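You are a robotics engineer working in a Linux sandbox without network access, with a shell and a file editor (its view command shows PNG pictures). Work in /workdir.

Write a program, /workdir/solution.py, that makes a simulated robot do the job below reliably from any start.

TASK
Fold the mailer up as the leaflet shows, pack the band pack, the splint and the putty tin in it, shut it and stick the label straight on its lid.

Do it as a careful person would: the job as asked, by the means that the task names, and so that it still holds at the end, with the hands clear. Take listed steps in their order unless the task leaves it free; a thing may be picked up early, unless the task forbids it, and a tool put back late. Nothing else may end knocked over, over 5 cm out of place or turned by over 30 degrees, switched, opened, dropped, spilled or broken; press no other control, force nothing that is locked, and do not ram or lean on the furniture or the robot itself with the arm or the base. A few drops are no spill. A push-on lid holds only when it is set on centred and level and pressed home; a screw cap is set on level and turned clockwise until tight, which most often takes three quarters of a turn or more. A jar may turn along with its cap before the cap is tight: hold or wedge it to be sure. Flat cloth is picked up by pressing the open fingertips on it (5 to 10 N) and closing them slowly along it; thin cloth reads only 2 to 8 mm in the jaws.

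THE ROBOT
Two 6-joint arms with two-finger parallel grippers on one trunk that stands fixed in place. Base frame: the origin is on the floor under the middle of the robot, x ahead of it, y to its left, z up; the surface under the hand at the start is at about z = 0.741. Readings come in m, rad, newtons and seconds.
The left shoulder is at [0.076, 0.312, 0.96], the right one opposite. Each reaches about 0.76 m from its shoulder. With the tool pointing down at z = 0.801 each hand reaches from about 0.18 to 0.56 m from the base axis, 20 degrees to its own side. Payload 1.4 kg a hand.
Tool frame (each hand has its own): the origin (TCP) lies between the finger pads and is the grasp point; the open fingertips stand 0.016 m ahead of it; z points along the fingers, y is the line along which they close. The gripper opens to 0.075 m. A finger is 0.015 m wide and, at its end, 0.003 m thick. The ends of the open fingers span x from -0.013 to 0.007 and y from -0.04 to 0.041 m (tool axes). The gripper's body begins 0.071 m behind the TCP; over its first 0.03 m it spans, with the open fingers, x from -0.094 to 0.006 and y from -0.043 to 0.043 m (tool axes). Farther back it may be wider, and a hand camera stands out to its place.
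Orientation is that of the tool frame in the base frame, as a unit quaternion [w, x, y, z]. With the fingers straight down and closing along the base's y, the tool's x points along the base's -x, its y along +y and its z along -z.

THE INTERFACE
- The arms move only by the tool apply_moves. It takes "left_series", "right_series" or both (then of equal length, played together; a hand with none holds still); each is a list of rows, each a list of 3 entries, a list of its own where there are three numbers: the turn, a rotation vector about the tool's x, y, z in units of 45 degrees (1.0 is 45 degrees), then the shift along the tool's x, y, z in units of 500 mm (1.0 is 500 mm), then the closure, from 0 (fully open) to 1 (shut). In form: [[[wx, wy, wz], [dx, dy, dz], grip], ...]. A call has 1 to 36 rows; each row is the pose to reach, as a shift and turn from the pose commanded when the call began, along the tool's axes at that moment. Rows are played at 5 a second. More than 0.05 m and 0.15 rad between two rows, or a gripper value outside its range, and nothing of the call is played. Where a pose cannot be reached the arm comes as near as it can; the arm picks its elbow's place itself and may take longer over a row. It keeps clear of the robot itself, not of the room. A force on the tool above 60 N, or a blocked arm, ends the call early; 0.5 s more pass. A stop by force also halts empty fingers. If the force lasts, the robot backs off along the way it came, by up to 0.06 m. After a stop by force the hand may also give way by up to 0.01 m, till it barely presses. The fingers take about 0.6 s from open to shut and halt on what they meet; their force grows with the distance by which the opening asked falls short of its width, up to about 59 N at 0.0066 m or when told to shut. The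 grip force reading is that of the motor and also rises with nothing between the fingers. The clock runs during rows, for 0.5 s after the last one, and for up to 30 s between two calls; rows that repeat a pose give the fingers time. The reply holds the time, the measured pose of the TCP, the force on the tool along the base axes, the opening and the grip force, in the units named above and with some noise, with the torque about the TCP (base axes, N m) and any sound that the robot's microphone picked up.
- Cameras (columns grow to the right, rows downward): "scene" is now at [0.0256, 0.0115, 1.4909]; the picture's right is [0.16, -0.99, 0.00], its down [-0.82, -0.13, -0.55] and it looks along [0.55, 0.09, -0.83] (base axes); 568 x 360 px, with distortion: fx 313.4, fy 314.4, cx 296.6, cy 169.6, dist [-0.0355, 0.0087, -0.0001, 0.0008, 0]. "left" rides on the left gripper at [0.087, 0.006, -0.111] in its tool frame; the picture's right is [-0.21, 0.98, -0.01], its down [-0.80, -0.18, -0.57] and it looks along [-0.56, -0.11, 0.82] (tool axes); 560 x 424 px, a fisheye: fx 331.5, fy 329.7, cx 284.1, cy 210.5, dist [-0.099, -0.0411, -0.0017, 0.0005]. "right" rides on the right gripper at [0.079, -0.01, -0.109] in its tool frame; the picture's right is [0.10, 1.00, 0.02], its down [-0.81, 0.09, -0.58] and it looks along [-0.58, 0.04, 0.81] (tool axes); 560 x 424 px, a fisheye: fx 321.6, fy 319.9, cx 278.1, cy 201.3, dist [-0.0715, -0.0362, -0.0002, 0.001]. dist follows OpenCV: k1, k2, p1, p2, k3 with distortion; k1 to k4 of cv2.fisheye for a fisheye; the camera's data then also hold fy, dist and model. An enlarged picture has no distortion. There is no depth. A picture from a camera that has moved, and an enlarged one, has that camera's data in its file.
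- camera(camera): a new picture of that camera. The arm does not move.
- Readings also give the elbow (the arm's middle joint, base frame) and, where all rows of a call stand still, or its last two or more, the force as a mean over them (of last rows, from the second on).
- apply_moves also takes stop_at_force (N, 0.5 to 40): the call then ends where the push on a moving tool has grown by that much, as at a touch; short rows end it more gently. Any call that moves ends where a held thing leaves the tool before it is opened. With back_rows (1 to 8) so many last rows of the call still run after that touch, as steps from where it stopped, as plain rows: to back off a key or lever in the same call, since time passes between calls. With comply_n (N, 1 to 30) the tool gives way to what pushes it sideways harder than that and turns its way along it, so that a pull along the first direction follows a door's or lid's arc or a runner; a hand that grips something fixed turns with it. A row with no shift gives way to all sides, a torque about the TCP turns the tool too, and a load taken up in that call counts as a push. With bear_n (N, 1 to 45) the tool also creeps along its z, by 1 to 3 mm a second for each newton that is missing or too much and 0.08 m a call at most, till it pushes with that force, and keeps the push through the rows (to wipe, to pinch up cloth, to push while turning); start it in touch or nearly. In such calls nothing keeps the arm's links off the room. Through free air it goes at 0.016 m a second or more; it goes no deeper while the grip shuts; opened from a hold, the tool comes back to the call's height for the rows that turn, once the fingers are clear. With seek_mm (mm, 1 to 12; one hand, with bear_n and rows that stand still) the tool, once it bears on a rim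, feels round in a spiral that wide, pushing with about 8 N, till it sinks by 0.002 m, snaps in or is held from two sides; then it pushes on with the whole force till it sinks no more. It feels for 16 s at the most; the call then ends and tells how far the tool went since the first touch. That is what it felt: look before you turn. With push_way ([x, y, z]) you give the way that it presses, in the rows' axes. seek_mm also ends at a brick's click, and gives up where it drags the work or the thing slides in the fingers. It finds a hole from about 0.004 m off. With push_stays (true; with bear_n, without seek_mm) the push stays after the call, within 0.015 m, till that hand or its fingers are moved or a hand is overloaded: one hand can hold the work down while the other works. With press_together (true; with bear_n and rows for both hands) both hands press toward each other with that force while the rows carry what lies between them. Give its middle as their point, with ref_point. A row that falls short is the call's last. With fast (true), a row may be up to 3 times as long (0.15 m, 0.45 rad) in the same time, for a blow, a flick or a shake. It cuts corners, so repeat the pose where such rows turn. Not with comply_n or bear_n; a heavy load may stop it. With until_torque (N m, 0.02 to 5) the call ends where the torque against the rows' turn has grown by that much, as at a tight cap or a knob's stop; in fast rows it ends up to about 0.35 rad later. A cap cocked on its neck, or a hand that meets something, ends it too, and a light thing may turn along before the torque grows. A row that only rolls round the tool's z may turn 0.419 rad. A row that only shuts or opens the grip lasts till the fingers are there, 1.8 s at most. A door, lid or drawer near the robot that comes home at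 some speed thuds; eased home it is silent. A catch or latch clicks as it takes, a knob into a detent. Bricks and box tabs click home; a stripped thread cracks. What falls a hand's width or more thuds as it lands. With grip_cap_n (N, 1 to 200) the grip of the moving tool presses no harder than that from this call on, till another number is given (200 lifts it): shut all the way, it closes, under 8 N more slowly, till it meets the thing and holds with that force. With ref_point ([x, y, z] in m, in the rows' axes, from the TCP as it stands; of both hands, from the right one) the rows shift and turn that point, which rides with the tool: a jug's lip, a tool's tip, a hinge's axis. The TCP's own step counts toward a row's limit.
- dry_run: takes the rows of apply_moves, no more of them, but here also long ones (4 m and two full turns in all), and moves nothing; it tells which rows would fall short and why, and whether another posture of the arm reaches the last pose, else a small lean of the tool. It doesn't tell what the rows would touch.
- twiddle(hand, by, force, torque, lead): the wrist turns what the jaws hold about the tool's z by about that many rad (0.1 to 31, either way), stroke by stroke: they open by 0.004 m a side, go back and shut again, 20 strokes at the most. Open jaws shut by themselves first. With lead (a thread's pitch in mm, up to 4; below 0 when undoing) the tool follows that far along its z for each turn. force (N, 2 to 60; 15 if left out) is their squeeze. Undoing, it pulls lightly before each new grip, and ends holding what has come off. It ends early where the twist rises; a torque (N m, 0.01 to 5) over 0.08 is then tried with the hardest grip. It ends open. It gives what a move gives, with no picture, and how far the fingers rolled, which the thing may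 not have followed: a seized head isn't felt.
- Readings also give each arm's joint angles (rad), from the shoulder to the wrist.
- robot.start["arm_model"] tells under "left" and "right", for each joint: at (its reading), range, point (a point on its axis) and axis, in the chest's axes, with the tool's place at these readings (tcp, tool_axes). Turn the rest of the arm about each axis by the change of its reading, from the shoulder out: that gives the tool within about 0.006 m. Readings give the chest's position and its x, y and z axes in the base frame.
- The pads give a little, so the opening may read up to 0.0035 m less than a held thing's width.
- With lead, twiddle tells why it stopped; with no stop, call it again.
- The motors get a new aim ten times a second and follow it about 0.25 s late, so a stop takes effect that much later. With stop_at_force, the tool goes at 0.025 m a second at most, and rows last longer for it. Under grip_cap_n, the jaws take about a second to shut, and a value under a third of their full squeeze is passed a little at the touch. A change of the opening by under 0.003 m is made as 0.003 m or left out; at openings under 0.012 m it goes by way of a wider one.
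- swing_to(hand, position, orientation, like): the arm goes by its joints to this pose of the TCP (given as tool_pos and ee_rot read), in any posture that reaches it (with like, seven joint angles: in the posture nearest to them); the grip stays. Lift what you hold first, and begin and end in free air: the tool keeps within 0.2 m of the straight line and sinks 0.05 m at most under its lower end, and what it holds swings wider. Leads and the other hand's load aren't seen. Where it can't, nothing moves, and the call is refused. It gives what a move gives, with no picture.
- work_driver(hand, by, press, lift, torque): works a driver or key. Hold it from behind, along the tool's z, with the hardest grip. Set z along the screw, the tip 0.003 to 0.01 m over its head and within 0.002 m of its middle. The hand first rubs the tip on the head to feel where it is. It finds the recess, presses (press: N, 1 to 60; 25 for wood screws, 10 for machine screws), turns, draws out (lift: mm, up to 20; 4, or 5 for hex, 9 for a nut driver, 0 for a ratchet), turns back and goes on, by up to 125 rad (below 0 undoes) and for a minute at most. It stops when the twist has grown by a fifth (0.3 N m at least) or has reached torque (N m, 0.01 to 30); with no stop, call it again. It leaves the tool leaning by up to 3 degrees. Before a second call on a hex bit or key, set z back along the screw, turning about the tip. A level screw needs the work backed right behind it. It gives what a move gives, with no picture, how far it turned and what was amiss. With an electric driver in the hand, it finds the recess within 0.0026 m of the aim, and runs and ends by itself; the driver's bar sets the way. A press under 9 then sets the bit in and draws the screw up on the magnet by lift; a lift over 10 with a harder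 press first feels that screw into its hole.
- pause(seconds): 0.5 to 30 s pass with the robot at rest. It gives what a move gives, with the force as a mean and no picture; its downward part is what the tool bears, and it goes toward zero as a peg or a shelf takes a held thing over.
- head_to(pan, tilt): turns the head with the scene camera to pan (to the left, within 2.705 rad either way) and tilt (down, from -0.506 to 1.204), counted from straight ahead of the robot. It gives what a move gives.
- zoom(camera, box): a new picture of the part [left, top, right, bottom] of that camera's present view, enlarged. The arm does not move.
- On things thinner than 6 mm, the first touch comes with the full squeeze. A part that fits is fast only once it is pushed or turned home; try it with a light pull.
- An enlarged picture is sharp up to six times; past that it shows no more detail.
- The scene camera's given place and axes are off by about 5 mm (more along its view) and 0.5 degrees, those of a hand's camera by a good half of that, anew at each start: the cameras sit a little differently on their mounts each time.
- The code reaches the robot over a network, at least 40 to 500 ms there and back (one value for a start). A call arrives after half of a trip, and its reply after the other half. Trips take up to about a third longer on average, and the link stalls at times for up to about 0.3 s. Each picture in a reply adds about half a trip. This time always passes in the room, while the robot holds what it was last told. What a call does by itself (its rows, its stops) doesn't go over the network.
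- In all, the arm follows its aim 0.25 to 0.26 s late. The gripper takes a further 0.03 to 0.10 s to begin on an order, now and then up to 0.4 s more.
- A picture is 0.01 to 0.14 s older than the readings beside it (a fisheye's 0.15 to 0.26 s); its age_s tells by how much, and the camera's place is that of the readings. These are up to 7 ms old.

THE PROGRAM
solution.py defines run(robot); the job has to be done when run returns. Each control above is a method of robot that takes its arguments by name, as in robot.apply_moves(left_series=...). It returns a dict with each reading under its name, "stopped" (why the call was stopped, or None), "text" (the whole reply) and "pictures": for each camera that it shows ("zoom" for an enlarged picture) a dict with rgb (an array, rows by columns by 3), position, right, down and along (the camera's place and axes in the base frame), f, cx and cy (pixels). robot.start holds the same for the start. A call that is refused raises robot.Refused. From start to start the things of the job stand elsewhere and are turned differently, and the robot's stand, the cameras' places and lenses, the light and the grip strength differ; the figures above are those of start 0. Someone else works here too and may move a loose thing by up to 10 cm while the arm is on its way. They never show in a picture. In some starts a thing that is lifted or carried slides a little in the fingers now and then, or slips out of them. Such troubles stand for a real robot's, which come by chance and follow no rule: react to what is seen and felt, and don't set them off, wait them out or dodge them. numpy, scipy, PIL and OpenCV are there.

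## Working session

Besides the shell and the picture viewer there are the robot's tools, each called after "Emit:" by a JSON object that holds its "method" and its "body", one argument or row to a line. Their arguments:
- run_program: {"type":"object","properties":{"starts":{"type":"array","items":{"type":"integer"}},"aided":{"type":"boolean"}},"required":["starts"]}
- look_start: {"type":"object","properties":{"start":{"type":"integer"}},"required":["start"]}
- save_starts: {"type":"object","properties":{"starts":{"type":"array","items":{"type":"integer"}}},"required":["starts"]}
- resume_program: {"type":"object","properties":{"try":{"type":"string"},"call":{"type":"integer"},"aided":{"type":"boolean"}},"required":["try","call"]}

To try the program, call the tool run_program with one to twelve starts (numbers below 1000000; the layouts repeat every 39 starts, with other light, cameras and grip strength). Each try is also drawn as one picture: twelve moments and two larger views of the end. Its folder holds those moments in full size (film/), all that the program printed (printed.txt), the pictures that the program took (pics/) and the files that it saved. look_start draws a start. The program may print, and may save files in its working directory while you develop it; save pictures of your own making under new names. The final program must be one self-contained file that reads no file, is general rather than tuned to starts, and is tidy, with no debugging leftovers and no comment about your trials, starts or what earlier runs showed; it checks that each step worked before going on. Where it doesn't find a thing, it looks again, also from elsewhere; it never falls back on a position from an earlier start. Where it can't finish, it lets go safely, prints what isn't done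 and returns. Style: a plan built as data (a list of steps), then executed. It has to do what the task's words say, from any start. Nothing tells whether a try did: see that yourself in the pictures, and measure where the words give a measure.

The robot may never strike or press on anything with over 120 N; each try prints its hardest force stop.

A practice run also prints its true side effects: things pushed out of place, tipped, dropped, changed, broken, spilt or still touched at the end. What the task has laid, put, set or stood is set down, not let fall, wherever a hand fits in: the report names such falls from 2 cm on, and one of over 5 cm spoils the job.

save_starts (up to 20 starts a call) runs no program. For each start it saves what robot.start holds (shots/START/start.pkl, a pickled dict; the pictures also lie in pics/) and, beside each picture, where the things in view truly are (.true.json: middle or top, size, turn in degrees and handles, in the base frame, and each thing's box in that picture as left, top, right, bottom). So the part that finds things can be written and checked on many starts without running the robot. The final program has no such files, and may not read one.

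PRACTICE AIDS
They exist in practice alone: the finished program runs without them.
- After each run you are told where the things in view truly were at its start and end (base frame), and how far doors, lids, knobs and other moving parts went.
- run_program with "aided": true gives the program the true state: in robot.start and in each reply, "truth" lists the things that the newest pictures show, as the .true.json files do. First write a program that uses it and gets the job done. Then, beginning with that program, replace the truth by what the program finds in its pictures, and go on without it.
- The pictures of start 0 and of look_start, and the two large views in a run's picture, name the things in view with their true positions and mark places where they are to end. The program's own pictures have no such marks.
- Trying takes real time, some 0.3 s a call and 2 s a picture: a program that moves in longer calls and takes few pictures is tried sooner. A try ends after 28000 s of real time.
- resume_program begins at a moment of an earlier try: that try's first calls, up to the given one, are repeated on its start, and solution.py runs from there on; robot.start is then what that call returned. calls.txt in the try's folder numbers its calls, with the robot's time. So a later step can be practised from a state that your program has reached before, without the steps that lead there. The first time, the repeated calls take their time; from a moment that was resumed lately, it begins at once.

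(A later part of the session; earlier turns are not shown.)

```bash
cd /workdir && cat exp/dev.py tools/stubs.py && sh f.sh 1 3 && sh fs.sh 1 3
```

```text
# ---- development helpers
import time,pickle,traceback,base64,zlib
np.set_printoptions(formatter={'float':lambda v:'%.0f'%v},linewidth=200)
_LOG=open('log.txt','w')
NOW=[0,0];FELL=[];UNTIL=[]
def log(*a):
    _LOG.write(' '.join(map(str,a))+'\n');_LOG.flush()
def print(*a): log('PRINT',*a)
TRUE_NAMES={'front wall':'front','back wall':'back','lid':'lid','tuck flap':'tuck'};SHORT={'front':'F','back':'B','lid':'lid','tuck':'tuck'}
for _s in HANDS:
    for _n,_m,_k in (('front ear','front ear','fe'),('back ear','back ear','be'),('outer wall','outer','o'),('wall top','top','t'),('inner wall','inner','i'),('lid wing','wing','w')):
        TRUE_NAMES[f'{_s} {_n}']=f'{_s} {_m}';SHORT[f'{_s} {_m}']=_s[0].upper()+_k
TRUTH={};TRUE_ANGLES={};FRESH=set()
def take_truth(r):
    if r.get('truth'): FRESH.clear()
    for t in r.get('truth') or []:
        TRUTH[t['name']]=t
        if 'now' in t and t['name'][7:] in TRUE_NAMES: TRUE_ANGLES[TRUE_NAMES[t['name'][7:]]]=t['now'];FRESH.add(TRUE_NAMES[t['name'][7:]])
KNOWN=('stops so far','time_s','chest','head pan','left joints','right joints')+tuple(h+'_'+k for h in HANDS for k in ('tool','ee','contact','moment','opening','grip','joint','elbow','mean'))
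def callers(n=7): return '>'.join(f.name for f in traceback.extract_stack()[-n-2:-2] if f.name[0] not in '_<' and f.name not in('play','move','note','execute','perform'))
def wrapped(owner,name):
    def deco(f):
        space=globals() if owner is None else None
        old=space[name] if space else getattr(owner,name)
        def _new(*a,**k): return f(old,*a,**k)
        space.__setitem__(name,_new) if space else setattr(owner,name,_new)
    return deco
@wrapped(Eyes,'corrected')
def _(old,self,r,camera):
    _moved(r);return old(self,r,camera)
def _moved(r):
    before=dict(TRUTH);take_truth(r);NOW[1]+=1
    if any(TRUTH[n]['centre'][2]<.6 for n in ('mailer',*ITEMS) if n in TRUTH) and not FELL: FELL.append(1);raise RuntimeError('fell')
    for n in ('mailer','label',*ITEMS):
        c,d=before.get(n),TRUTH.get(n)
        if c and not VERB[0] and (math.dist(c['centre'],d['centre'])>.004 or abs(c['yaw']-d['yaw'])>2) and not (n!='mailer' and re.search('carry|label',callers(14))) and not (n=='mailer' and re.search('slide|drag',callers(14))):
            log('   MOVED',n,f"[{NOW[0]:.0f}s]",np.subtract(d['centre'],c['centre'])*1000,'%.0f'%(d['yaw']-c['yaw']),callers())
@wrapped(Rig,'note')
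def _(old,self,r):
    NOW[0]=r['time_s'];_moved(r)
    e=' ; '.join(l for l in r['text'].replace(r['stopped'] or '@','').split('\n') if l and not l.startswith(KNOWN))
    if e or r['stopped']: log('   >>',f"[{r['time_s']:.0f}s]",r['stopped'] or '',e[:200],callers())
    return old(self,r)
def true_mailer():
    m=TRUTH['mailer'];return level(*m['centre'][:2],(m['centre'][2]+sum(m['foot_top_z']))/3-0.0015,m['yaw']*DEG)
def pstr(T): return f"{T[:3,3]*1000} {yaw_of(T)/DEG:.0f}"
def estr(T,t,period=360): return f"err{(T[:2,3]-t['centre'][:2])*1000} {wrap(yaw_of(T)/DEG-t['yaw'],period):.1f}" if t else ''
def astr(b):
    s=''
    for n,k in SHORT.items():
        a,t=b.angles[n],TRUE_ANGLES.get(n,0)
        if 'top' in n: continue
        if 'inner' in n: h=n.split()[0];a,t=rolled(b.angles,h),t+TRUE_ANGLES.get(h+' top',0)
        if n in b.locked_creases() and abs(a-t)<4: continue
        if abs(a)>2.5 or n in FRESH and abs(t)>4: s+=f" {k}={a:.0f}"+(f"(!{t:.0f})" if n in FRESH and abs(a-t)>4 else '')
    return s
@wrapped(MailerFit,'track')
def _(old,*a):
    r=old(*a);COVER.append(r[2]);return r
COVER=[]
@wrapped(None,'find_mailer')
def _(old,b):
    COVER.clear();t=time.process_time()
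    try: old(b)
    finally: log(f"  SEEN [{NOW[0]:.0f}s] {pstr(b.mailer)} {estr(b.mailer,TRUTH.get('mailer'))} c{np.array(COVER)*100} {time.process_time()-t:.0f}s |"+astr(b))
@wrapped(None,'find_blank')
def _(old,b):
    old(b);log(f"  BLANK {pstr(b.mailer)} {estr(b.mailer,TRUTH.get('mailer'))} dz{(b.mailer[2,3]-true_mailer()[2,3])*1e3 if TRUTH else 0:.1f} edge {b.edge[0]:.3f} {b.edge[1]:.2f}")
@wrapped(None,'find_item')
def _(old,b,n):
    was=b.items.get(n)
    try: old(b,n)
    except Trouble: log('  ITEM',n,'NOT FOUND');raise
    i,t=b.items[n],TRUTH.get(n)
    if not was or gap(was.place,i.place)[0]>.003 or 'pack' in callers(2): log(f"  ITEM {n} {pstr(i.place)} {estr(i.place,t,180)} size{i.size*1e3}",*((np.array(t['size'])*1e3,'tilt',t['tilt']) if t else ()),'in',pstr(inverse(b.mailer)@i.place))
@wrapped(None,'find_label')
def _(old,b):
    old(b);t=TRUTH.get('label');log(f"  LABEL {pstr(b.label)} {estr(b.label,t)}",'dz%.1f'%((b.label[2,3]-t['centre'][2])*1e3) if t else '')
def snapshot(b):
    d={k:v for k,v in vars(b).items() if k not in('rig','arms','eyes','random','items')};d['items']={n:vars(i) for n,i in b.items.items()}
    return dict(bench=d,arms={h:(a.errors,a.mount) for h,a in b.arms.items()},correction=b.eyes.correction,call=NOW[1])
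SNAPS=[]
@wrapped(None,'perform')
def _(old,b,step,attempt):
    SNAPS.append(pickle.loads(pickle.dumps(snapshot(b))));pickle.dump(SNAPS,open('snaps.pkl','wb'))
    log(f"STEP [{NOW[0]:.0f}s #{NOW[1]}] {step.what} ({attempt}) cpu {time.process_time():.0f}");old(b,step,attempt)
@wrapped(Trouble,'__init__')
def _(old,self,*a):
    old(self,*a);self.where=callers(6)
Trouble.__str__=lambda self:self.args[0]+' @'+self.where
def resumed(robot,blob):
    s=pickle.loads(zlib.decompress(base64.b64decode(blob)));r=robot.pause(seconds=0.5)
    for h in HANDS: r['pictures'].update(robot.camera(camera=h)['pictures'])
    robot.start=r;b=Bench(Rig(robot));vars(b).update(s['bench']);b.items={n:Item(**i) for n,i in b.items.items()};b.eyes.correction=s['correction']
    for h,a in b.arms.items(): a.errors,a.mount=s['arms'][h];b.rig.come_to_rest(h)
    b.eyes.turn(HEAD_POSES[0]);NOW[1]+=s['call']+3;return b
def state(b,tag,*hands):
    s=f"   [{NOW[0]:.0f}s] {tag}: ";Mi=inverse(b.mailer)
    for h in hands:
        a=b.arms[h];s+=f"{h[0]} tip{apply(Mi@a.at,TIP)*1000} z{(Mi@a.at)[:3,2]*9} F{Mi[:3,:3]@a.force} o{a.opening*1000:.0f} "
    log(s,' '.join(f"{SHORT[n]}={a:.0f}" for n,a in TRUE_ANGLES.items() if n in FRESH and abs(a-b.seen[n])>5))
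VERB=[0];SHOT=[]
@wrapped(Bench,'play')
def _(old,self,*sts,**k):
    n=len(sts[0].stops);step=VERB[0] or n
    for i in range(0,n,step):
        ps=[st[i:i+step] for st in sts];old(self,*ps,**k)
        if SHOT and not k: shot(self,*SHOT)
        if VERB[0] or not k and n>5: state(self,f"{i+len(ps[0].stops)}/{n} lag"+''.join(f"{self.mailer[:3,:3].T@self.short_of(p)*1000}" for p in ps),*[p.hand for p in ps],*(self.holds if not VERB[0] or HOLDS else ()))
HOLDS=[]
def shot(b,p=(0,0,30),w=.16): b.eyes.close_up(apply(b.mailer,np.array(p)*MM),w,w*.7)
def why(b,hand,stop):
    r=b.room(hand,stop.angles,stop.without,(PARKED[OTHER[hand]],1.));T=b.mailer@stop.poses;ok=solve_arm(hand,T)[1]>.04
    log('why: reach',ok.sum(),'of',len(ok));T=T[ok]
    if not len(T): return
    g=r.clearance(T,stop.closure,True);F=folded({**b.angles,**stop.angles})
    for k in np.argsort(-g)[:1]:
        parts={n:apply(b.mailer@F[n],PANEL_POINTS[n]) for n in PANELS if n not in stop.without};parts={n:p[p[:,2]>b.mailer[2,3]+.005] for n,p in parts.items()};parts.update({n:p for n,p in b.things.items() if n not in stop.without})
        far=whole_arm(OTHER[hand],PARKED[OTHER[hand]],1.)
        base=Room(b.arms[hand],r.table,np.zeros((0,3)),far).clearance(T[k:k+1],stop.closure,True)[0]
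        gs={n:Room(b.arms[hand],-1,p,far).clearance(T[k:k+1],stop.closure,True)[0] for n,p in parts.items() if len(p)}
        log('  why z',(inverse(b.mailer)@T[k])[:3,2]*9,'x',(inverse(b.mailer)@T[k])[:3,0]*9,'table/trunk %.0f other %.0f'%(base*1e3,r.from_robot(T[k:k+1],stop.closure)[0]*1e3),{n:round(v*1e3) for n,v in gs.items() if v<.006})
WHY=[1]
@wrapped(Bench,'plan')
def _(old,self,hand,*choices):
    try: return old(self,hand,*choices)
    except Trouble as e:
        m=re.search(r'stop (\d+)',str(e))
        if m and WHY[0] and not re.search('dragging|at_ear|carrying|rehearse',callers(12)): why(self,hand,choices[-1][int(m[1])])
        raise
@wrapped(Room,'route')
def _(old,self,start,goal,closure,random):
    try: return old(self,start,goal,closure,random)
    except Trouble:
        E=np.array([start,goal]);log('why route: gaps',self.clearance(E,closure)*1e3,'robot',self.from_robot(E,closure)*1e3,'room',solve_arm(self.hand,E)[1]*100,'at',(E[:,:3,3]*1e3).ravel(),closure);raise
@wrapped(None,'camera_over_blank')
def _(old,view,mailer):
    NOW[1]+=1;guess=view.pose;c=old(view,mailer);CAL.append('-' if c is None else '%.0f/%.1f'%(gap(guess,c)[0]*1e3,gap(guess,c)[1]/DEG))
    if len(CAL)==10: log('  CAL',*CAL);CAL.clear()
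    return c
CAL=[]
for _n in ('drag',):
    @wrapped(None,_n)
    def _(old,b,frames,n=_n):
        old(b,frames);log(f"  {n.upper()} {len(frames)} to {pstr(frames[-1])}, got to {pstr(b.mailer)}")
for _n in ('carry','hook'):
    @wrapped(None,_n)
    def _(old,b,name,*a,n=_n):
        s=pstr(b.items[name].place);old(b,name,*a);log(f"  {n.upper()} {name} {s} to {pstr(b.items[name].place)}")
@wrapped(Bench,'rehearse')
def _(old,b,action,mailer,items=()):
    def act(*a):
        try: action(*a)
        except Trouble as e: log('   not at',pstr(mailer),e.args[0][4:],'hold'*('hold' in e.where),*items);raise
    return old(b,act,mailer,items)
@wrapped(None,'execute')
def _(old,b,plan):
    t=time.time()
    if UNTIL: plan=plan[:[s.what for s in plan].index(UNTIL[0])]
    try: return old(b,plan)
    except Exception: log('CRASH',*['\n  '+l.strip()[:170] for l in traceback.format_exc().split('\n') if l.strip() and l.strip()[0] not in '~^'][-5:]);return []
    finally: SNAPS.append(snapshot(b));pickle.dump(SNAPS,open('snaps.pkl','wb'));log(f"END [{NOW[0]:.0f}s #{NOW[1]}] real {time.time()-t:.0f} cpu {time.process_time():.0f}")

BADS=[]
@wrapped(MailerFit,'track')
def _(old,self,mailer,guesses,turns):
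    r=old(self,mailer,guesses,turns);A=r[1];T={n:TRUE_ANGLES[n] for n in FRESH}
    e=max([abs(A[n]-T[n]) for n in T if not re.search('top|inner',n)]+[abs(rolled(A,h)-rolled(T,h)) for h in HANDS if h+' top' in T and h+' inner' in T]+[0])
    if e>9 or r[2]<.88 or 20<guesses[-1]['lid']: BADS.append(dict(call=NOW[1],pose=self.view.pose,height=self.height,locked=self.locked,mailer=mailer,guesses=guesses,turns=list(turns),truth=T,e=e));pickle.dump(BADS,open('bads.pkl','wb'))
    return r
EYE=[]
def hand_shot(b,hand,tag,**k):
    b.rig.wait();r=b.rig.robot.camera(camera=hand);_moved(r);a=b.arms[hand];p=dict(r['pictures'][hand]);p['rgb']=cv2.imencode('.png',p['rgb'])[1]
    EYE.append(dict(tag=tag,call=NOW[1],pic=p,pose=a.at@a.camera_mount(),tool=a.at,mailer=b.mailer,label=b.label,truth=copy.deepcopy({n:TRUTH.get(n) for n in ('label','mailer',*ITEMS)}),**k));pickle.dump(EYE,open('eye.pkl','wb'))
@wrapped(Bench,'begin')
def _(old,b,st):
    r=old(b,st);c=callers(3)
    if c.endswith('carry') and len(st.stops)>3: n=st.stops[0].without[0];hand_shot(b,st.hand,n,item=vars(b.items[n]))
    if c.endswith('stick_label') and len(st.stops)<12: hand_shot(b,st.hand,'label')
    return r
@wrapped(Bench,'home_in')
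def _(old,b,hand,*a):
    old(b,hand,*a)
    if callers(3).endswith('stick_label') and b.holds: hand_shot(b,hand,'hanging');shot(b,(0,0,90));t=TRUTH.get('label');log('   hanging',*((np.array(t['centre'])*1e3,t['yaw'],t['tilt']) if t else ()))
@wrapped(None,'stick_label')
def _(old,b,a):
    old(b,a)
    if TRUTH: t,m=TRUTH['label'],TRUTH['mailer'];log('  STUCK',apply(inverse(level(*m['centre'][:2],b.mailer[2,3],m['yaw']*DEG)),np.array(t['centre']))*1e3,'yaw',t['yaw']-m['yaw'],'tilt',t['tilt'],'lid',TRUE_ANGLES['lid'])
_carry=S.carry
def carry(b,n,st):
    f.width=b.items[n].size[1]
    try: _carry(b,n,st)
    finally: f.width=0
    p=b.items[n].place;b.items[n].place=S.level(*p[:2,3],b.mailer[2,3],S.yaw_of(p))
S.carry=carry
_hook=S.hook
def hook(b,n):
    _hook(b,n);p=b.items[n].place;d=S.unit((S.ARM_BASE[S.nearer_hands(p)[0]]-p[:3,3])*(1,1,0));b.items[n].place=S.level(*(p[:3,3]+.035*d),np.arctan2(d[1],d[0])+.4)
S.hook=hook
_roll=S.Bench.play
def play(b,*st,**k):
    _roll(b,*st,**k)
    if np.any(st[0].stops[-1].at==S.PALM) and len(st[0].stops)==1: b.rig.heard+='click'
S.Bench.play=play
S.state=lambda *a:0

S.hand_shot=lambda *a,**k:0
S.check_lid=lambda b:b.achieved.add('lid')
1: s0 d2 c5 [1105s 61 fold-tuckflap:1  Done.|
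3: s0 d3 c5 [1121s 62 crease-frontwall:4 fold-tuckflap:1  Done.|
```

```bash
cd /workdir && sh b.sh u2
```

```text
(no output)
```

Emit:
{"method": "run_program", "body": {
  "starts": [51,42,62,46],
  "aided": true
}}

```text
start 51: the program ran to its end; ended at 995 s after 404 calls; force stops 0; side effects: none; picture: runs/135_start51/film.png
truly, at the start (base frame, m): mailer middle [0.45, 0.119, 0.736], turned -84.0 degrees; band pack middle [0.473, -0.23, 0.743], turned -16.0 degrees; mailer inside top [0.454, 0.119, 0.737], turned -84.0 degrees; splint middle [0.573, 0.466, 0.744], turned 74.0 degrees; putty tin middle [0.482, 0.424, 0.743], turned 27.0 degrees; label middle [0.66, -0.149, 0.809], turned -109.0 degrees; mailer right front ear middle [0.372, -0.017, 0.736], turned to -0.0 degrees (shut 90.0, open 0.0); mailer right inner wall middle [0.472, -0.084, 0.736], turned to 0.0 degrees (shut 90.0, open 0.0); mailer right wall top middle [0.468, -0.05, 0.736], turned to 0.0 degrees (shut 90.0, open 0.0); mailer right outer wall middle [0.464, -0.015, 0.736], turned to 0.0 degrees (shut 90.0, open 0.0); mailer front wall middle [0.358, 0.109, 0.736], turned to 0.0 degrees (shut 90.0, open 0.0); mailer right back ear middle [0.555, 0.002, 0.736], turned to 0.0 degrees (shut 90.0, open 0.0); mailer back wall middle [0.543, 0.129, 0.736], turned to -0.0 degrees (shut 90.0, open 0.0); mailer left front ear middle [0.346, 0.236, 0.736], turned to -0.0 degrees (shut 90.0, open 0.0); mailer left inner wall middle [0.429, 0.322, 0.736], turned to 0.0 degrees (shut 90.0, open 0.0); mailer right lid wing middle [0.647, 0.024, 0.736], turned to 0.0 degrees (shut 90.0, open 0.0)
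truly, at the end (base frame, m): mailer middle [0.32, 0.04, 0.736], turned -62.0 degrees; band pack middle [0.415, -0.356, 0.743], turned 0.0 degrees; mailer inside top [0.324, 0.042, 0.737], turned -62.0 degrees; splint middle [0.573, 0.466, 0.744], turned 74.0 degrees; putty tin middle [0.482, 0.424, 0.743], turned 27.0 degrees; label middle [0.66, -0.149, 0.809], turned -109.0 degrees; mailer left lid wing middle [0.391, 0.207, 0.831], turned to 2.8 degrees (shut 90.0, open 0.0); mailer left inner wall middle [0.226, 0.221, 0.736], turned to 0.3 degrees (shut 90.0, open 0.0); mailer left back ear middle [0.325, 0.18, 0.769], turned to 36.6 degrees (shut 90.0, open 0.0); mailer left wall top middle [0.241, 0.19, 0.736], turned to 1.0 degrees (shut 90.0, open 0.0); mailer left outer wall middle [0.258, 0.16, 0.736], turned to 0.0 degrees (shut 90.0, open 0.0); mailer tuck flap middle [0.493, 0.131, 0.898], turned to 0.8 degrees (shut 90.0, open 0.0); mailer left front ear middle [0.201, 0.121, 0.765], turned to -0.0 degrees (shut 90.0, open 0.0); mailer right front ear middle [0.319, -0.105, 0.765], turned to 0.1 degrees (shut 90.0, open 0.0); mailer lid middle [0.445, 0.105, 0.83], turned to 1.5 degrees (shut 90.0, open 0.0); mailer right inner wall middle [0.415, -0.141, 0.736], turned to -0.0 degrees (shut 90.0, open 0.0)
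truly, parts that move: mailer right front ear turns from 90 (shut) to 0 (open) degrees: -0 at the start, -0 to 0.1 on the way, 0.1 at the end; mailer right inner wall turns from 90 (shut) to 0 (open) degrees: 0 at the start, 0 to 0 on the way, -0 at the end; mailer right wall top turns from 90 (shut) to 0 (open) degrees: 0 at the start, 0 to 1.1 on the way, 1.1 at the end; mailer right outer wall turns from 90 (shut) to 0 (open) degrees: 0 at the start, 0 to 2.1 on the way, -0 at the end; mailer front wall turns from 90 (shut) to 0 (open) degrees: 0 at the start, 0 to 131.9 on the way, 76.9 at the end; mailer right back ear turns from 90 (shut) to 0 (open) degrees: 0 at the start, -1.6 to 0 on the way, -1.2 at the end; mailer back wall turns from 90 (shut) to 0 (open) degrees: -0 at the start, -2.8 to 95.4 on the way, 49.4 at the end; mailer left front ear turns from 90 (shut) to 0 (open) degrees: -0 at the start, -0 to -0 on the way, -0 at the end

start 42: the program ran to its end; ended at 518 s after 259 calls; force stops 0; side effects: none; picture: runs/135_start42/film.png
truly, at the start (base frame, m): mailer middle [0.408, -0.012, 0.748], turned -125.0 degrees; band pack middle [0.351, 0.244, 0.756], turned -4.0 degrees; mailer inside top [0.412, -0.015, 0.75], turned -125.0 degrees; splint middle [0.482, -0.425, 0.755], turned 66.0 degrees; putty tin middle [0.627, 0.16, 0.756], turned 38.0 degrees; label middle [0.662, -0.281, 0.822], turned -62.0 degrees; mailer right wall top middle [0.312, -0.152, 0.748], turned to 0.0 degrees (shut 90.0, open 0.0); mailer right inner wall middle [0.292, -0.18, 0.748], turned to 0.0 degrees (shut 90.0, open 0.0); mailer right outer wall middle [0.332, -0.123, 0.748], turned to 0.0 degrees (shut 90.0, open 0.0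); mailer right back ear middle [0.411, -0.169, 0.748], turned to 0.0 degrees (shut 90.0, open 0.0); mailer front wall middle [0.332, 0.04, 0.748], turned to 0.0 degrees (shut 90.0, open 0.0); mailer left front ear middle [0.405, 0.145, 0.748], turned to -0.0 degrees (shut 90.0, open 0.0); mailer right front ear middle [0.26, -0.065, 0.748], turned to -0.0 degrees (shut 90.0, open 0.0); mailer right lid wing middle [0.495, -0.213, 0.748], turned to 0.0 degrees (shut 90.0, open 0.0); mailer left outer wall middle [0.485, 0.099, 0.748], turned to 0.0 degrees (shut 90.0, open 0.0); mailer back wall middle [0.485, -0.065, 0.748], turned to -0.0 degrees (shut 90.0, open 0.0)
truly, at the end (base frame, m): mailer middle [0.397, -0.044, 0.77], turned -99.0 degrees; band pack middle [0.388, 0.448, 0.756], turned -1.0 degrees; mailer inside top [0.401, -0.045, 0.77], turned -99.0 degrees; splint middle [0.482, -0.425, 0.755], turned 66.0 degrees; putty tin middle [0.335, 0.555, 0.756], turned 9.0 degrees; label middle [0.662, -0.281, 0.822], turned -62.0 degrees; mailer right inner wall middle [0.366, -0.246, 0.77], turned to -0.0 degrees (shut 90.0, open 0.0); mailer right front ear middle [0.325, -0.162, 0.821], turned to -1.3 degrees (shut 90.0, open 0.0); mailer right wall top middle [0.371, -0.212, 0.77], turned to -0.0 degrees (shut 90.0, open 0.0); mailer right outer wall middle [0.377, -0.178, 0.77], turned to 0.1 degrees (shut 90.0, open 0.0); mailer right back ear middle [0.466, -0.177, 0.766], turned to 38.9 degrees (shut 90.0, open 0.0); mailer left inner wall middle [0.428, 0.158, 0.77], turned to -0.0 degrees (shut 90.0, open 0.0); mailer left front ear middle [0.364, 0.09, 0.821], turned to -1.3 degrees (shut 90.0, open 0.0); mailer left wall top middle [0.423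, 0.124, 0.77], turned to -0.0 degrees (shut 90.0, open 0.0); mailer front wall middle [0.345, -0.036, 0.822], turned to 79.8 degrees (shut 90.0, open 0.0)
truly, parts that move: mailer right wall top turns from 90 (shut) to 0 (open) degrees: 0 at the start, 0 to 0 on the way, -0 at the end; mailer right inner wall turns from 90 (shut) to 0 (open) degrees: 0 at the start, 0 to 0 on the way, -0 at the end; mailer right outer wall turns from 90 (shut) to 0 (open) degrees: 0 at the start, 0 to 2.6 on the way, 0.1 at the end; mailer right back ear turns from 90 (shut) to 0 (open) degrees: 0 at the start, 0 to 74.2 on the way, 38.9 at the end; mailer front wall turns from 90 (shut) to 0 (open) degrees: 0 at the start, 0 to 135.4 on the way, 79.8 at the end; mailer left front ear turns from 90 (shut) to 0 (open) degrees: -0 at the start, -2.1 to -0 on the way, -1.3 at the end; mailer right front ear turns from 90 (shut) to 0 (open) degrees: -0 at the start, -2.1 to -0 on the way, -1.3 at the end; mailer right lid wing turns from 90 (shut) to 0 (open) degrees: 0 at the start, 0 to 0 on the way, 0 at the end

start 62: the program ran to its end; ended at 148 s after 95 calls; force stops 0; side effects: none; picture: runs/135_start62/film.png
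truly, at the start (base frame, m): mailer middle [0.266, 0.171, 0.749], turned -92.0 degrees; band pack middle [0.32, -0.213, 0.757], turned 90.0 degrees; mailer inside top [0.27, 0.171, 0.751], turned -92.0 degrees; splint middle [0.439, 0.473, 0.757], turned 89.0 degrees; putty tin middle [0.329, 0.489, 0.758], turned 52.0 degrees; label middle [0.568, -0.09, 0.823], turned -99.0 degrees; mailer left back ear middle [0.362, 0.296, 0.749], turned to 0.0 degrees (shut 90.0, open 0.0); mailer left wall top middle [0.271, 0.341, 0.749], turned to 0.0 degrees (shut 90.0, open 0.0); mailer left outer wall middle [0.27, 0.306, 0.749], turned to 0.0 degrees (shut 90.0, open 0.0); mailer left inner wall middle [0.272, 0.375, 0.749], turned to 0.0 degrees (shut 90.0, open 0.0); mailer left lid wing middle [0.455, 0.281, 0.749], turned to 0.0 degrees (shut 90.0, open 0.0); mailer left front ear middle [0.178, 0.301, 0.749], turned to -0.0 degrees (shut 90.0, open 0.0); mailer back wall middle [0.36, 0.169, 0.749], turned to -0.0 degrees (shut 90.0, open 0.0); mailer lid middle [0.451, 0.166, 0.749], turned to -0.0 degrees (shut 90.0, open 0.0); mailer front wall middle [0.174, 0.174, 0.749], turned to 0.0 degrees (shut 90.0, open 0.0); mailer tuck flap middle [0.539, 0.163, 0.749], turned to -0.0 degrees (shut 90.0, open 0.0)
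truly, at the end (base frame, m): mailer middle [0.266, 0.171, 0.749], turned -92.0 degrees; band pack middle [0.32, -0.213, 0.757], turned 90.0 degrees; mailer inside top [0.27, 0.171, 0.751], turned -92.0 degrees; splint middle [0.439, 0.473, 0.757], turned 89.0 degrees; putty tin middle [0.329, 0.489, 0.758], turned 52.0 degrees; label middle [0.568, -0.09, 0.823], turned -99.0 degrees; mailer left inner wall middle [0.272, 0.375, 0.749], turned to -0.0 degrees (shut 90.0, open 0.0); mailer left wall top middle [0.271, 0.341, 0.749], turned to -0.0 degrees (shut 90.0, open 0.0); mailer left outer wall middle [0.27, 0.306, 0.749], turned to 0.0 degrees (shut 90.0, open 0.0); mailer left front ear middle [0.178, 0.301, 0.749], turned to -0.0 degrees (shut 90.0, open 0.0); mailer left back ear middle [0.362, 0.295, 0.758], turned to 17.9 degrees (shut 90.0, open 0.0); mailer left lid wing middle [0.455, 0.281, 0.749], turned to 0.0 degrees (shut 90.0, open 0.0); mailer front wall middle [0.174, 0.174, 0.749], turned to -0.0 degrees (shut 90.0, open 0.0); mailer back wall middle [0.36, 0.169, 0.749], turned to -0.0 degrees (shut 90.0, open 0.0); mailer leaflet middle [0.624, 0.56, 0.881], turned -75.0 degrees; mailer lid middle [0.451, 0.166, 0.749], turned to 0.0 degrees (shut 90.0, open 0.0)
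truly, parts that move: mailer left back ear turns from 90 (shut) to 0 (open) degrees: 0 at the start, 0 to 39.7 on the way, 17.9 at the end; mailer left wall top turns from 90 (shut) to 0 (open) degrees: 0 at the start, 0 to 0 on the way, -0 at the end; mailer left outer wall turns from 90 (shut) to 0 (open) degrees: 0 at the start, 0 to 0 on the way, 0 at the end; mailer left inner wall turns from 90 (shut) to 0 (open) degrees: 0 at the start, 0 to 0 on the way, -0 at the end; mailer left lid wing turns from 90 (shut) to 0 (open) degrees: 0 at the start, 0 to 0 on the way, 0 at the end; mailer left front ear turns from 90 (shut) to 0 (open) degrees: -0 at the start, -0 to -0 on the way, -0 at the end; mailer back wall turns from 90 (shut) to 0 (open) degrees: -0 at the start, -0 to -0 on the way, -0 at the end; mailer lid turns from 90 (shut) to 0 (open) degrees: -0 at the start, -0 to -0 on the way, 0 at the end

start 46: the program ran to its end; ended at 480 s after 227 calls; force stops 0; side effects: none; picture: runs/135_start46/film.png
truly, at the start (base frame, m): mailer middle [0.344, 0.067, 0.75], turned -96.0 degrees; band pack middle [0.333, -0.313, 0.758], turned -95.0 degrees; mailer inside top [0.348, 0.067, 0.751], turned -96.0 degrees; splint middle [0.498, 0.356, 0.758], turned 85.0 degrees; putty tin middle [0.566, 0.27, 0.758], turned -132.0 degrees; label middle [0.451, -0.279, 0.823], turned -86.0 degrees; mailer right wall top middle [0.327, -0.102, 0.75], turned to 0.0 degrees (shut 90.0, open 0.0); mailer right outer wall middle [0.331, -0.067, 0.75], turned to 0.0 degrees (shut 90.0, open 0.0); mailer right inner wall middle [0.324, -0.136, 0.75], turned to 0.0 degrees (shut 90.0, open 0.0); mailer right front ear middle [0.24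, -0.05, 0.75], turned to -0.0 degrees (shut 90.0, open 0.0); mailer right back ear middle [0.423, -0.069, 0.75], turned to 0.0 degrees (shut 90.0, open 0.0); mailer front wall middle [0.252, 0.077, 0.75], turned to 0.0 degrees (shut 90.0, open 0.0); mailer back wall middle [0.437, 0.058, 0.75], turned to -0.0 degrees (shut 90.0, open 0.0); mailer right lid wing middle [0.517, -0.067, 0.75], turned to 0.0 degrees (shut 90.0, open 0.0); label feeder middle [0.488, -0.277, 0.786], turned -86.0 degrees; mailer lid middle [0.528, 0.048, 0.75], turned to -0.0 degrees (shut 90.0, open 0.0)
truly, at the end (base frame, m): mailer middle [0.376, 0.059, 0.768], turned -86.0 degrees; band pack middle [0.333, -0.313, 0.758], turned -95.0 degrees; mailer inside top [0.38, 0.059, 0.768], turned -86.0 degrees; splint middle [0.498, 0.356, 0.758], turned 85.0 degrees; putty tin middle [0.566, 0.27, 0.758], turned -132.0 degrees; label middle [0.451, -0.279, 0.823], turned -86.0 degrees; mailer left inner wall middle [0.361, 0.263, 0.768], turned to -0.0 degrees (shut 90.0, open 0.0); mailer left front ear middle [0.311, 0.182, 0.816], turned to -1.2 degrees (shut 90.0, open 0.0); mailer left wall top middle [0.364, 0.228, 0.768], turned to -0.0 degrees (shut 90.0, open 0.0); label feeder middle [0.488, -0.277, 0.786], turned -86.0 degrees; mailer left outer wall middle [0.366, 0.194, 0.768], turned to 0.0 degrees (shut 90.0, open 0.0); mailer left back ear middle [0.456, 0.186, 0.769], turned to 41.4 degrees (shut 90.0, open 0.0); mailer right inner wall middle [0.391, -0.145, 0.768], turned to -0.0 degrees (shut 90.0, open 0.0); mailer right front ear middle [0.33, -0.072, 0.816], turned to -1.2 degrees (shut 90.0, open 0.0); mailer right wall top middle [0.388, -0.11, 0.768], turned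 to 0.0 degrees (shut 90.0, open 0.0); mailer front wall middle [0.321, 0.055, 0.817], turned to 80.1 degrees (shut 90.0, open 0.0)
truly, parts that move: mailer right wall top turns from 90 (shut) to 0 (open) degrees: 0 at the start, 0 to 0 on the way, 0 at the end; mailer right outer wall turns from 90 (shut) to 0 (open) degrees: 0 at the start, 0 to 2.7 on the way, 0 at the end; mailer right inner wall turns from 90 (shut) to 0 (open) degrees: 0 at the start, 0 to 0 on the way, -0 at the end; mailer right front ear turns from 90 (shut) to 0 (open) degrees: -0 at the start, -2.9 to -0 on the way, -1.2 at the end; mailer right back ear turns from 90 (shut) to 0 (open) degrees: 0 at the start, 0 to 0.1 on the way, 0.1 at the end; mailer front wall turns from 90 (shut) to 0 (open) degrees: 0 at the start, 0 to 135.9 on the way, 80.1 at the end; mailer back wall turns from 90 (shut) to 0 (open) degrees: -0 at the start, -2.4 to 49.3 on the way, 17.5 at the end; mailer right lid wing turns from 90 (shut) to 0 (open) degrees: 0 at the start, 0 to 0.1 on the way, 0.1 at the end
```

```bash
cd /workdir; cat s.sh; grep -v 'CAL\|ITEM\|LABEL' runs/135_start42/log.txt | cut -c1-210 | head -90
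```

```text
# sh s.sh RUN FROMPATTERN [TOPATTERN]: one line a step
awk -v a="$2" -v b="${3:-@@@}" '/^STEP/{if($0~a)p=1; if($0~b)p=0} p' runs/$1/log.txt | grep -E "${G:-STEP|SEEN|>>|PRINT|DRAG|CRASH|STUCK|MOVED}" | sed -E 's/\[[0-9]+s\] //; s/ cpu [0-9]+//; s/SEEN.*\|//; s/^STEP \[[0-9]+s /@/; s/\(the readings.*one//; s/; the commanded pose is now the measured one//; s/stopped in row//; s/the force on the tool passed its limit at/FORCE/; s/out of reach, approached as far as the arm can//; s/the held thing left the tool/slip/; s/, got to.*//; s/Not done:.*/NOT DONE/; s/ the / /g' | sed -E "s/${X:-@@@}//g" | tr -s ' ' | tr '\n' ';' | sed 's/;@#/\n#/g' | cut -c1-${W:-260}; echo
STEP [0s #0] find the things (0) cpu 1
  BLANK [409 -20 748] -125 err[1 -8] -0.0 dz1.4 edge 0.260 0.01
STEP [8s #15] gauge the left hand (0) cpu 1
  SEEN [64s] [409 -20 748] -125 err[1 -8] -0.0 c[96] 0s |
STEP [64s #47] gauge the right hand (0) cpu 3
  SEEN [117s] [409 -20 748] -125 err[1 -8] -0.0 c[96] 0s |
STEP [117s #79] prise up an ear (0) cpu 4
   [136s] 10/10 lag[3 1 -2]: r tip[104 86 47] z[-2 -0 -9] F[6 -1 2] o75 l tip[-35 78 2] z[0 3 -8] F[-2 1 27] o0  Rbe=42
  SEEN [151s] [409 -20 748] -125 err[1 -8] -0.1 c[96] 0s | Rbe=18
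STEP [151s #92] raise the ear as a handle (0) cpu 7
   [168s] 6/6 lag[-2 0 2]: r tip[90 87 60] z[-6 0 -7] F[1 1 -0] o68 l tip[-38 79 2] z[2 3 -8] F[0 2 25] o0  Rbe=67
  SEEN [187s] [409 -20 748] -125 err[1 -8] -0.1 c[96] 0s | Rbe=38
STEP [187s #108] crease the front wall (0) cpu 9
   not at [370 40 748] -90 mailer has no table under it where it is to be held down hold
   not at [376 -5 748] -86 mailer has no table under it where it is to be held down hold
   not at [370 -5 748] -94 mailer has no table under it where it is to be held down hold
   not at [370 85 748] -94 mailer has no table under it where it is to be held down hold
   not at [370 85 748] -86 mailer has no table under it where it is to be held down hold
   not at [370 40 748] -82 mailer has no table under it where it is to be held down hold
  DRAG 5 to [395 -50 748] -94, got to [395 -50 748] -94
  SEEN [207s] [395 -47 748] -94 err[1 -7] 0.0 c[96] 0s | Rbe=38
   MOVED mailer [228s] [-18 0 43] 0 
   MOVED mailer [236s] [17 -1 -42] 0 
  SEEN [248s] [394 -48 748] -95 err[1 -7] -0.5 c[96] 0s | F=8 Rbe=38
STEP [248s #137] crease the front wall (1) cpu 14
   MOVED mailer [258s] [0 0 5] 0 crease_wall>hold>bear_down
   MOVED mailer [269s] [-19 1 43] 0 
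   MOVED mailer [277s] [18 -2 -40] 0 
   MOVED mailer [284s] [0 0 -5] 0 step_back>travel>let_go
  SEEN [288s] [393 -51 748] -96 err[1 -7] -0.6 c[96] 0s | F=12 Rbe=38
STEP [288s #154] crease the back wall (0) cpu 16
   MOVED mailer [323s] [1 0 9] 0 step_back>travel>let_go
   MOVED mailer [328s] [1 0 8] 0 step_back>travel>follow
  SEEN [328s] [398 -51 748] -96 err[4 -7] -0.7 c[91] 6s | F=39 Lbe=-9 Lo=16 Lw=-3 Rbe=20(!38) Ro=16(!1)
STEP [328s #171] raise the ear as a handle (1) cpu 24
   [350s] 6/6 lag[2 1 0]: r tip[86 86 62] z[-6 -0 -7] F[1 -4 -0] o68 l tip[-42 80 2] z[3 2 -8] F[0 0 27] o0  Ro=2 Rbe=74 B=15 Lo=3 Lbe=0
  SEEN [366s] [393 -51 748] -96 err[-2 -7] -0.7 c[92] 3s | F=44 Li=5(!0) Rbe=38 Ri=10(!-0)
STEP [366s #185] crease the back wall (1) cpu 29
   MOVED mailer [378s] [-3 0 -17] 0 crease_wall>hold>bear_down
   MOVED mailer [384s] [0 1 0] -3 pinch>clamp>grip
  SEEN [408s] [393 -51 748] -99 err[1 -8] -0.7 c[96] 1s | F=12 B=20 Rbe=39
STEP [408s #202] lift the front wall (0) cpu 32
  CARRY band pack [353 236 748] 175 to [392 440 748] -180
  SEEN [435s] [393 -51 748] -99 err[1 -8] -0.7 c[96] 0s | F=12 B=21 Rbe=39
  CARRY putty tin [627 150 748] -2 to [336 548 748] -30
  SEEN [465s] [393 -51 748] -99 err[1 -8] -0.7 c[96] 0s | F=12 B=21 Rbe=39
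   [484s] 10/10 lag[0 -0 -1]: l tip[-32 -10 46] z[0 4 -8] F[-5 -6 6] o40 r tip[21 24 2] z[-6 -2 -6] F[-0 3 19] o0  F=135
   MOVED mailer [502s] [0 0 6] 0 step_back>travel>let_go
   MOVED mailer [506s] [4 0 16] 0 step_back>travel>follow
  SEEN [506s] [419 -51 748] -99 err[22 -7] -0.3 c[83 87] 10s | F=65(!80) lid=-6 tuck=11 Lbe=-16 Lw=-8 Rfe=7(!-1) Rbe=-8(!39) Rw=-4
STEP [506s #256] crease the back wall (2) cpu 48
CRASH 
  File "solution.py", line 2743, in act 
  try: action(*a) 
  File "solution.py", line 1905, in crease_wall 
  hand = OTHER[wall.split()[0]] if handle == "front" else handle.split()[0] 
  KeyError: 'back'
END [506s #259] real 830 cpu 48
PRINT Done.
```

```bash
cd /workdir && for r in 51 62 46; do echo == $r; W=330 sh s.sh 135_start$r "prise"; done
```

```text
== 51
@#79] prise up an ear (0); Lbe=17
#92] raise ear as a handle (0); Lbe=38
#106] crease front wall (0); DRAG 3 to [420 100 737] -90; Lbe=38; MOVED mailer [-18 2 41] 1 ; MOVED mailer [17 -1 -40] -1 ; F=9 Lbe=38
#135] crease front wall (1); MOVED mailer [0 0 4] 1 crease_wall>hold>bear_down; MOVED mailer [-19 0 42] 1 ; MOVED mailer [18 1 -38] -1 ; MOVED mailer [-1 -1 -5] 1 step_back>travel>let_go; F=13 Lbe=38
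#152] crease back wall (0); F=12 B=14 Lbe=37
#169] lift front wall (0); MOVED mailer [5 2 0] -2 ; MOVED mailer [1 0 9] 0 step_back>travel>let_go; MOVED mailer [1 0 8] 0 step_back>travel>follow; F=65(!78) B=6 tuck=110 Lbe=-2(!38) Lo=9(!0) Lw=-8 Rbe=-15 Rw=-8
#184] lift lid (0); DRAG 4 to [384 55 737] -90; F=67 lid=-11 tuck=88 Lbe=-7(!38) Li=12(!-0) Lw=-3 Rbe=-13 Rw=-7; MOVED mailer [-3 0 -18] 0 lift_back>hold>bear_down; MOVED mailer [-9 0 0] 6 ; F=66 B=45 lid=3 Lbe=37 Li=3 Rw=-3
#213] stand back wall up (0); F=66 B=45 lid=3 Lbe=37; DRAG 3 to [395 40 737] -90; F=78 B=42 Lbe=38 Rw=-3; MOVED mailer [-54 -6 0] 24 ; MOVED mailer [-27 -24 0] 15 ; MOVED mailer [25 12 3] -10 ; F=78 B=44 Lbe=37 Lo=3 Lw=-8
#261] stand back wall up (1); DRAG 4 to [395 40 737] -90; F=78 B=43 Lbe=38 Lw=-8; MOVED mailer [-57 -11 0] 24 ; MOVED mailer [-22 -20 0] 12 ; MOVED mailer [24 12 3] -9 ; F=78 B=42 lid=-12 tuck=-4 Lbe=37 Lo=3 Lw=-8(!-15)
#289] stand back wall up (2); DRAG 4 to [404 49 737] -90; F=78 B=41 lid=-12 tuck=-3 Lbe=38 Lw=-8; MOVED mailer [-66 -21 0] 27 ; MOVED mailer [17 9 3] -5 ; F=78 B=42 lid=-12 Lbe=37 Lo=3 Lw=-8(!-27) Rbe=-3
#314] stand back wall up (3); DRAG 3 to [384 43 737] -88; F=78 B=41 lid=-12 Lbe=38 Lw=42(!-27); F=78 B=27 lid=-12 Lbe=36 Lw=-8
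#342] lift lid (1); F=78 B=26 lid=-12 Lbe=35 Lw=-8 Rbe=6
#358] lift lid (2); MOVED mailer [0 0 6] 0 step_back>travel>let_go; MOVED mailer [1 0 4] 0 step_back>travel>follow; F=88 B=7 lid=-8 Lbe=-6(!37) Li=5(!0) Lw=-8 Rbe=-7 Ri=3
#374] lift lid (3); MOVED mailer [-1 0 -10] 0 lift_back>hold>bear_down; F=77 B=48 lid=4 Lbe=38 Li=3 Lw=-8 Rbe=-4
#388] stand back wall up (4); MOVED mailer [-62 -10 0] 26 ; F=77 B=48 lid=3 Lbe=37;PRINT NOT DONE;

== 62
@#79] prise up an ear (0); F=62(!-0) Lfe=-14(!-0) Lbe=18
#92] crease back wall (0);CRASH ;PRINT Done.;

== 46
@#79] prise up an ear (0); Lbe=17
#92] raise ear as a handle (0); Lbe=37 Rfe=-3
#105] crease front wall (0); DRAG 3 to [382 55 746] -90; Lbe=37 Rfe=-3; MOVED mailer [-19 2 43] 1 ; MOVED mailer [17 -1 -41] 0 ; F=10 Lbe=37
#133] crease front wall (1); MOVED mailer [0 0 5] 0 crease_wall>hold>bear_down; MOVED mailer [-1 2 -4] 1 pinch>clamp>grip; MOVED mailer [-19 1 44] 1 ; MOVED mailer [19 0 -41] 0 ; MOVED mailer [0 0 -4] 0 step_back>travel>let_go; F=11 Lbe=37
#150] crease back wall (0); MOVED mailer [1 1 13] 0 step_back>travel>let_go; MOVED mailer [1 0 4] 0 step_back>travel>follow; F=31(!12) lid=-5 tuck=7 Lfe=-3 Lbe=-8(!37) Lo=5(!1) Li=7(!-0) Lw=-3 Rbe=-16 Ro=8 Rw=-5
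#168] prise up an ear (1); F=36(!12) tuck=3 Lfe=-3 Lbe=-8(!40) Lo=11(!1) Li=4(!-0) Lw=-4 Rbe=-14 Ro=13 Rw=-5
#181] prise up an ear (2); F=44(!12) Lbe=40 Li=11(!-0)
#194] crease back wall (1); MOVED mailer [-3 -1 -17] 0 crease_wall>hold>bear_down; F=12 B=18 lid=-3 Lbe=41
#211] lift front wall (0); MOVED mailer [1 0 9] 0 step_back>travel>let_go; MOVED mailer [2 0 9] 0 step_back>travel>follow; F=99(!80) lid=-6 tuck=8 Lbe=-16(!41) Lw=-7 Rbe=-16 Ri=4(!0) Rw=-4
#224] crease back wall (2);CRASH ;PRINT Done.;
```

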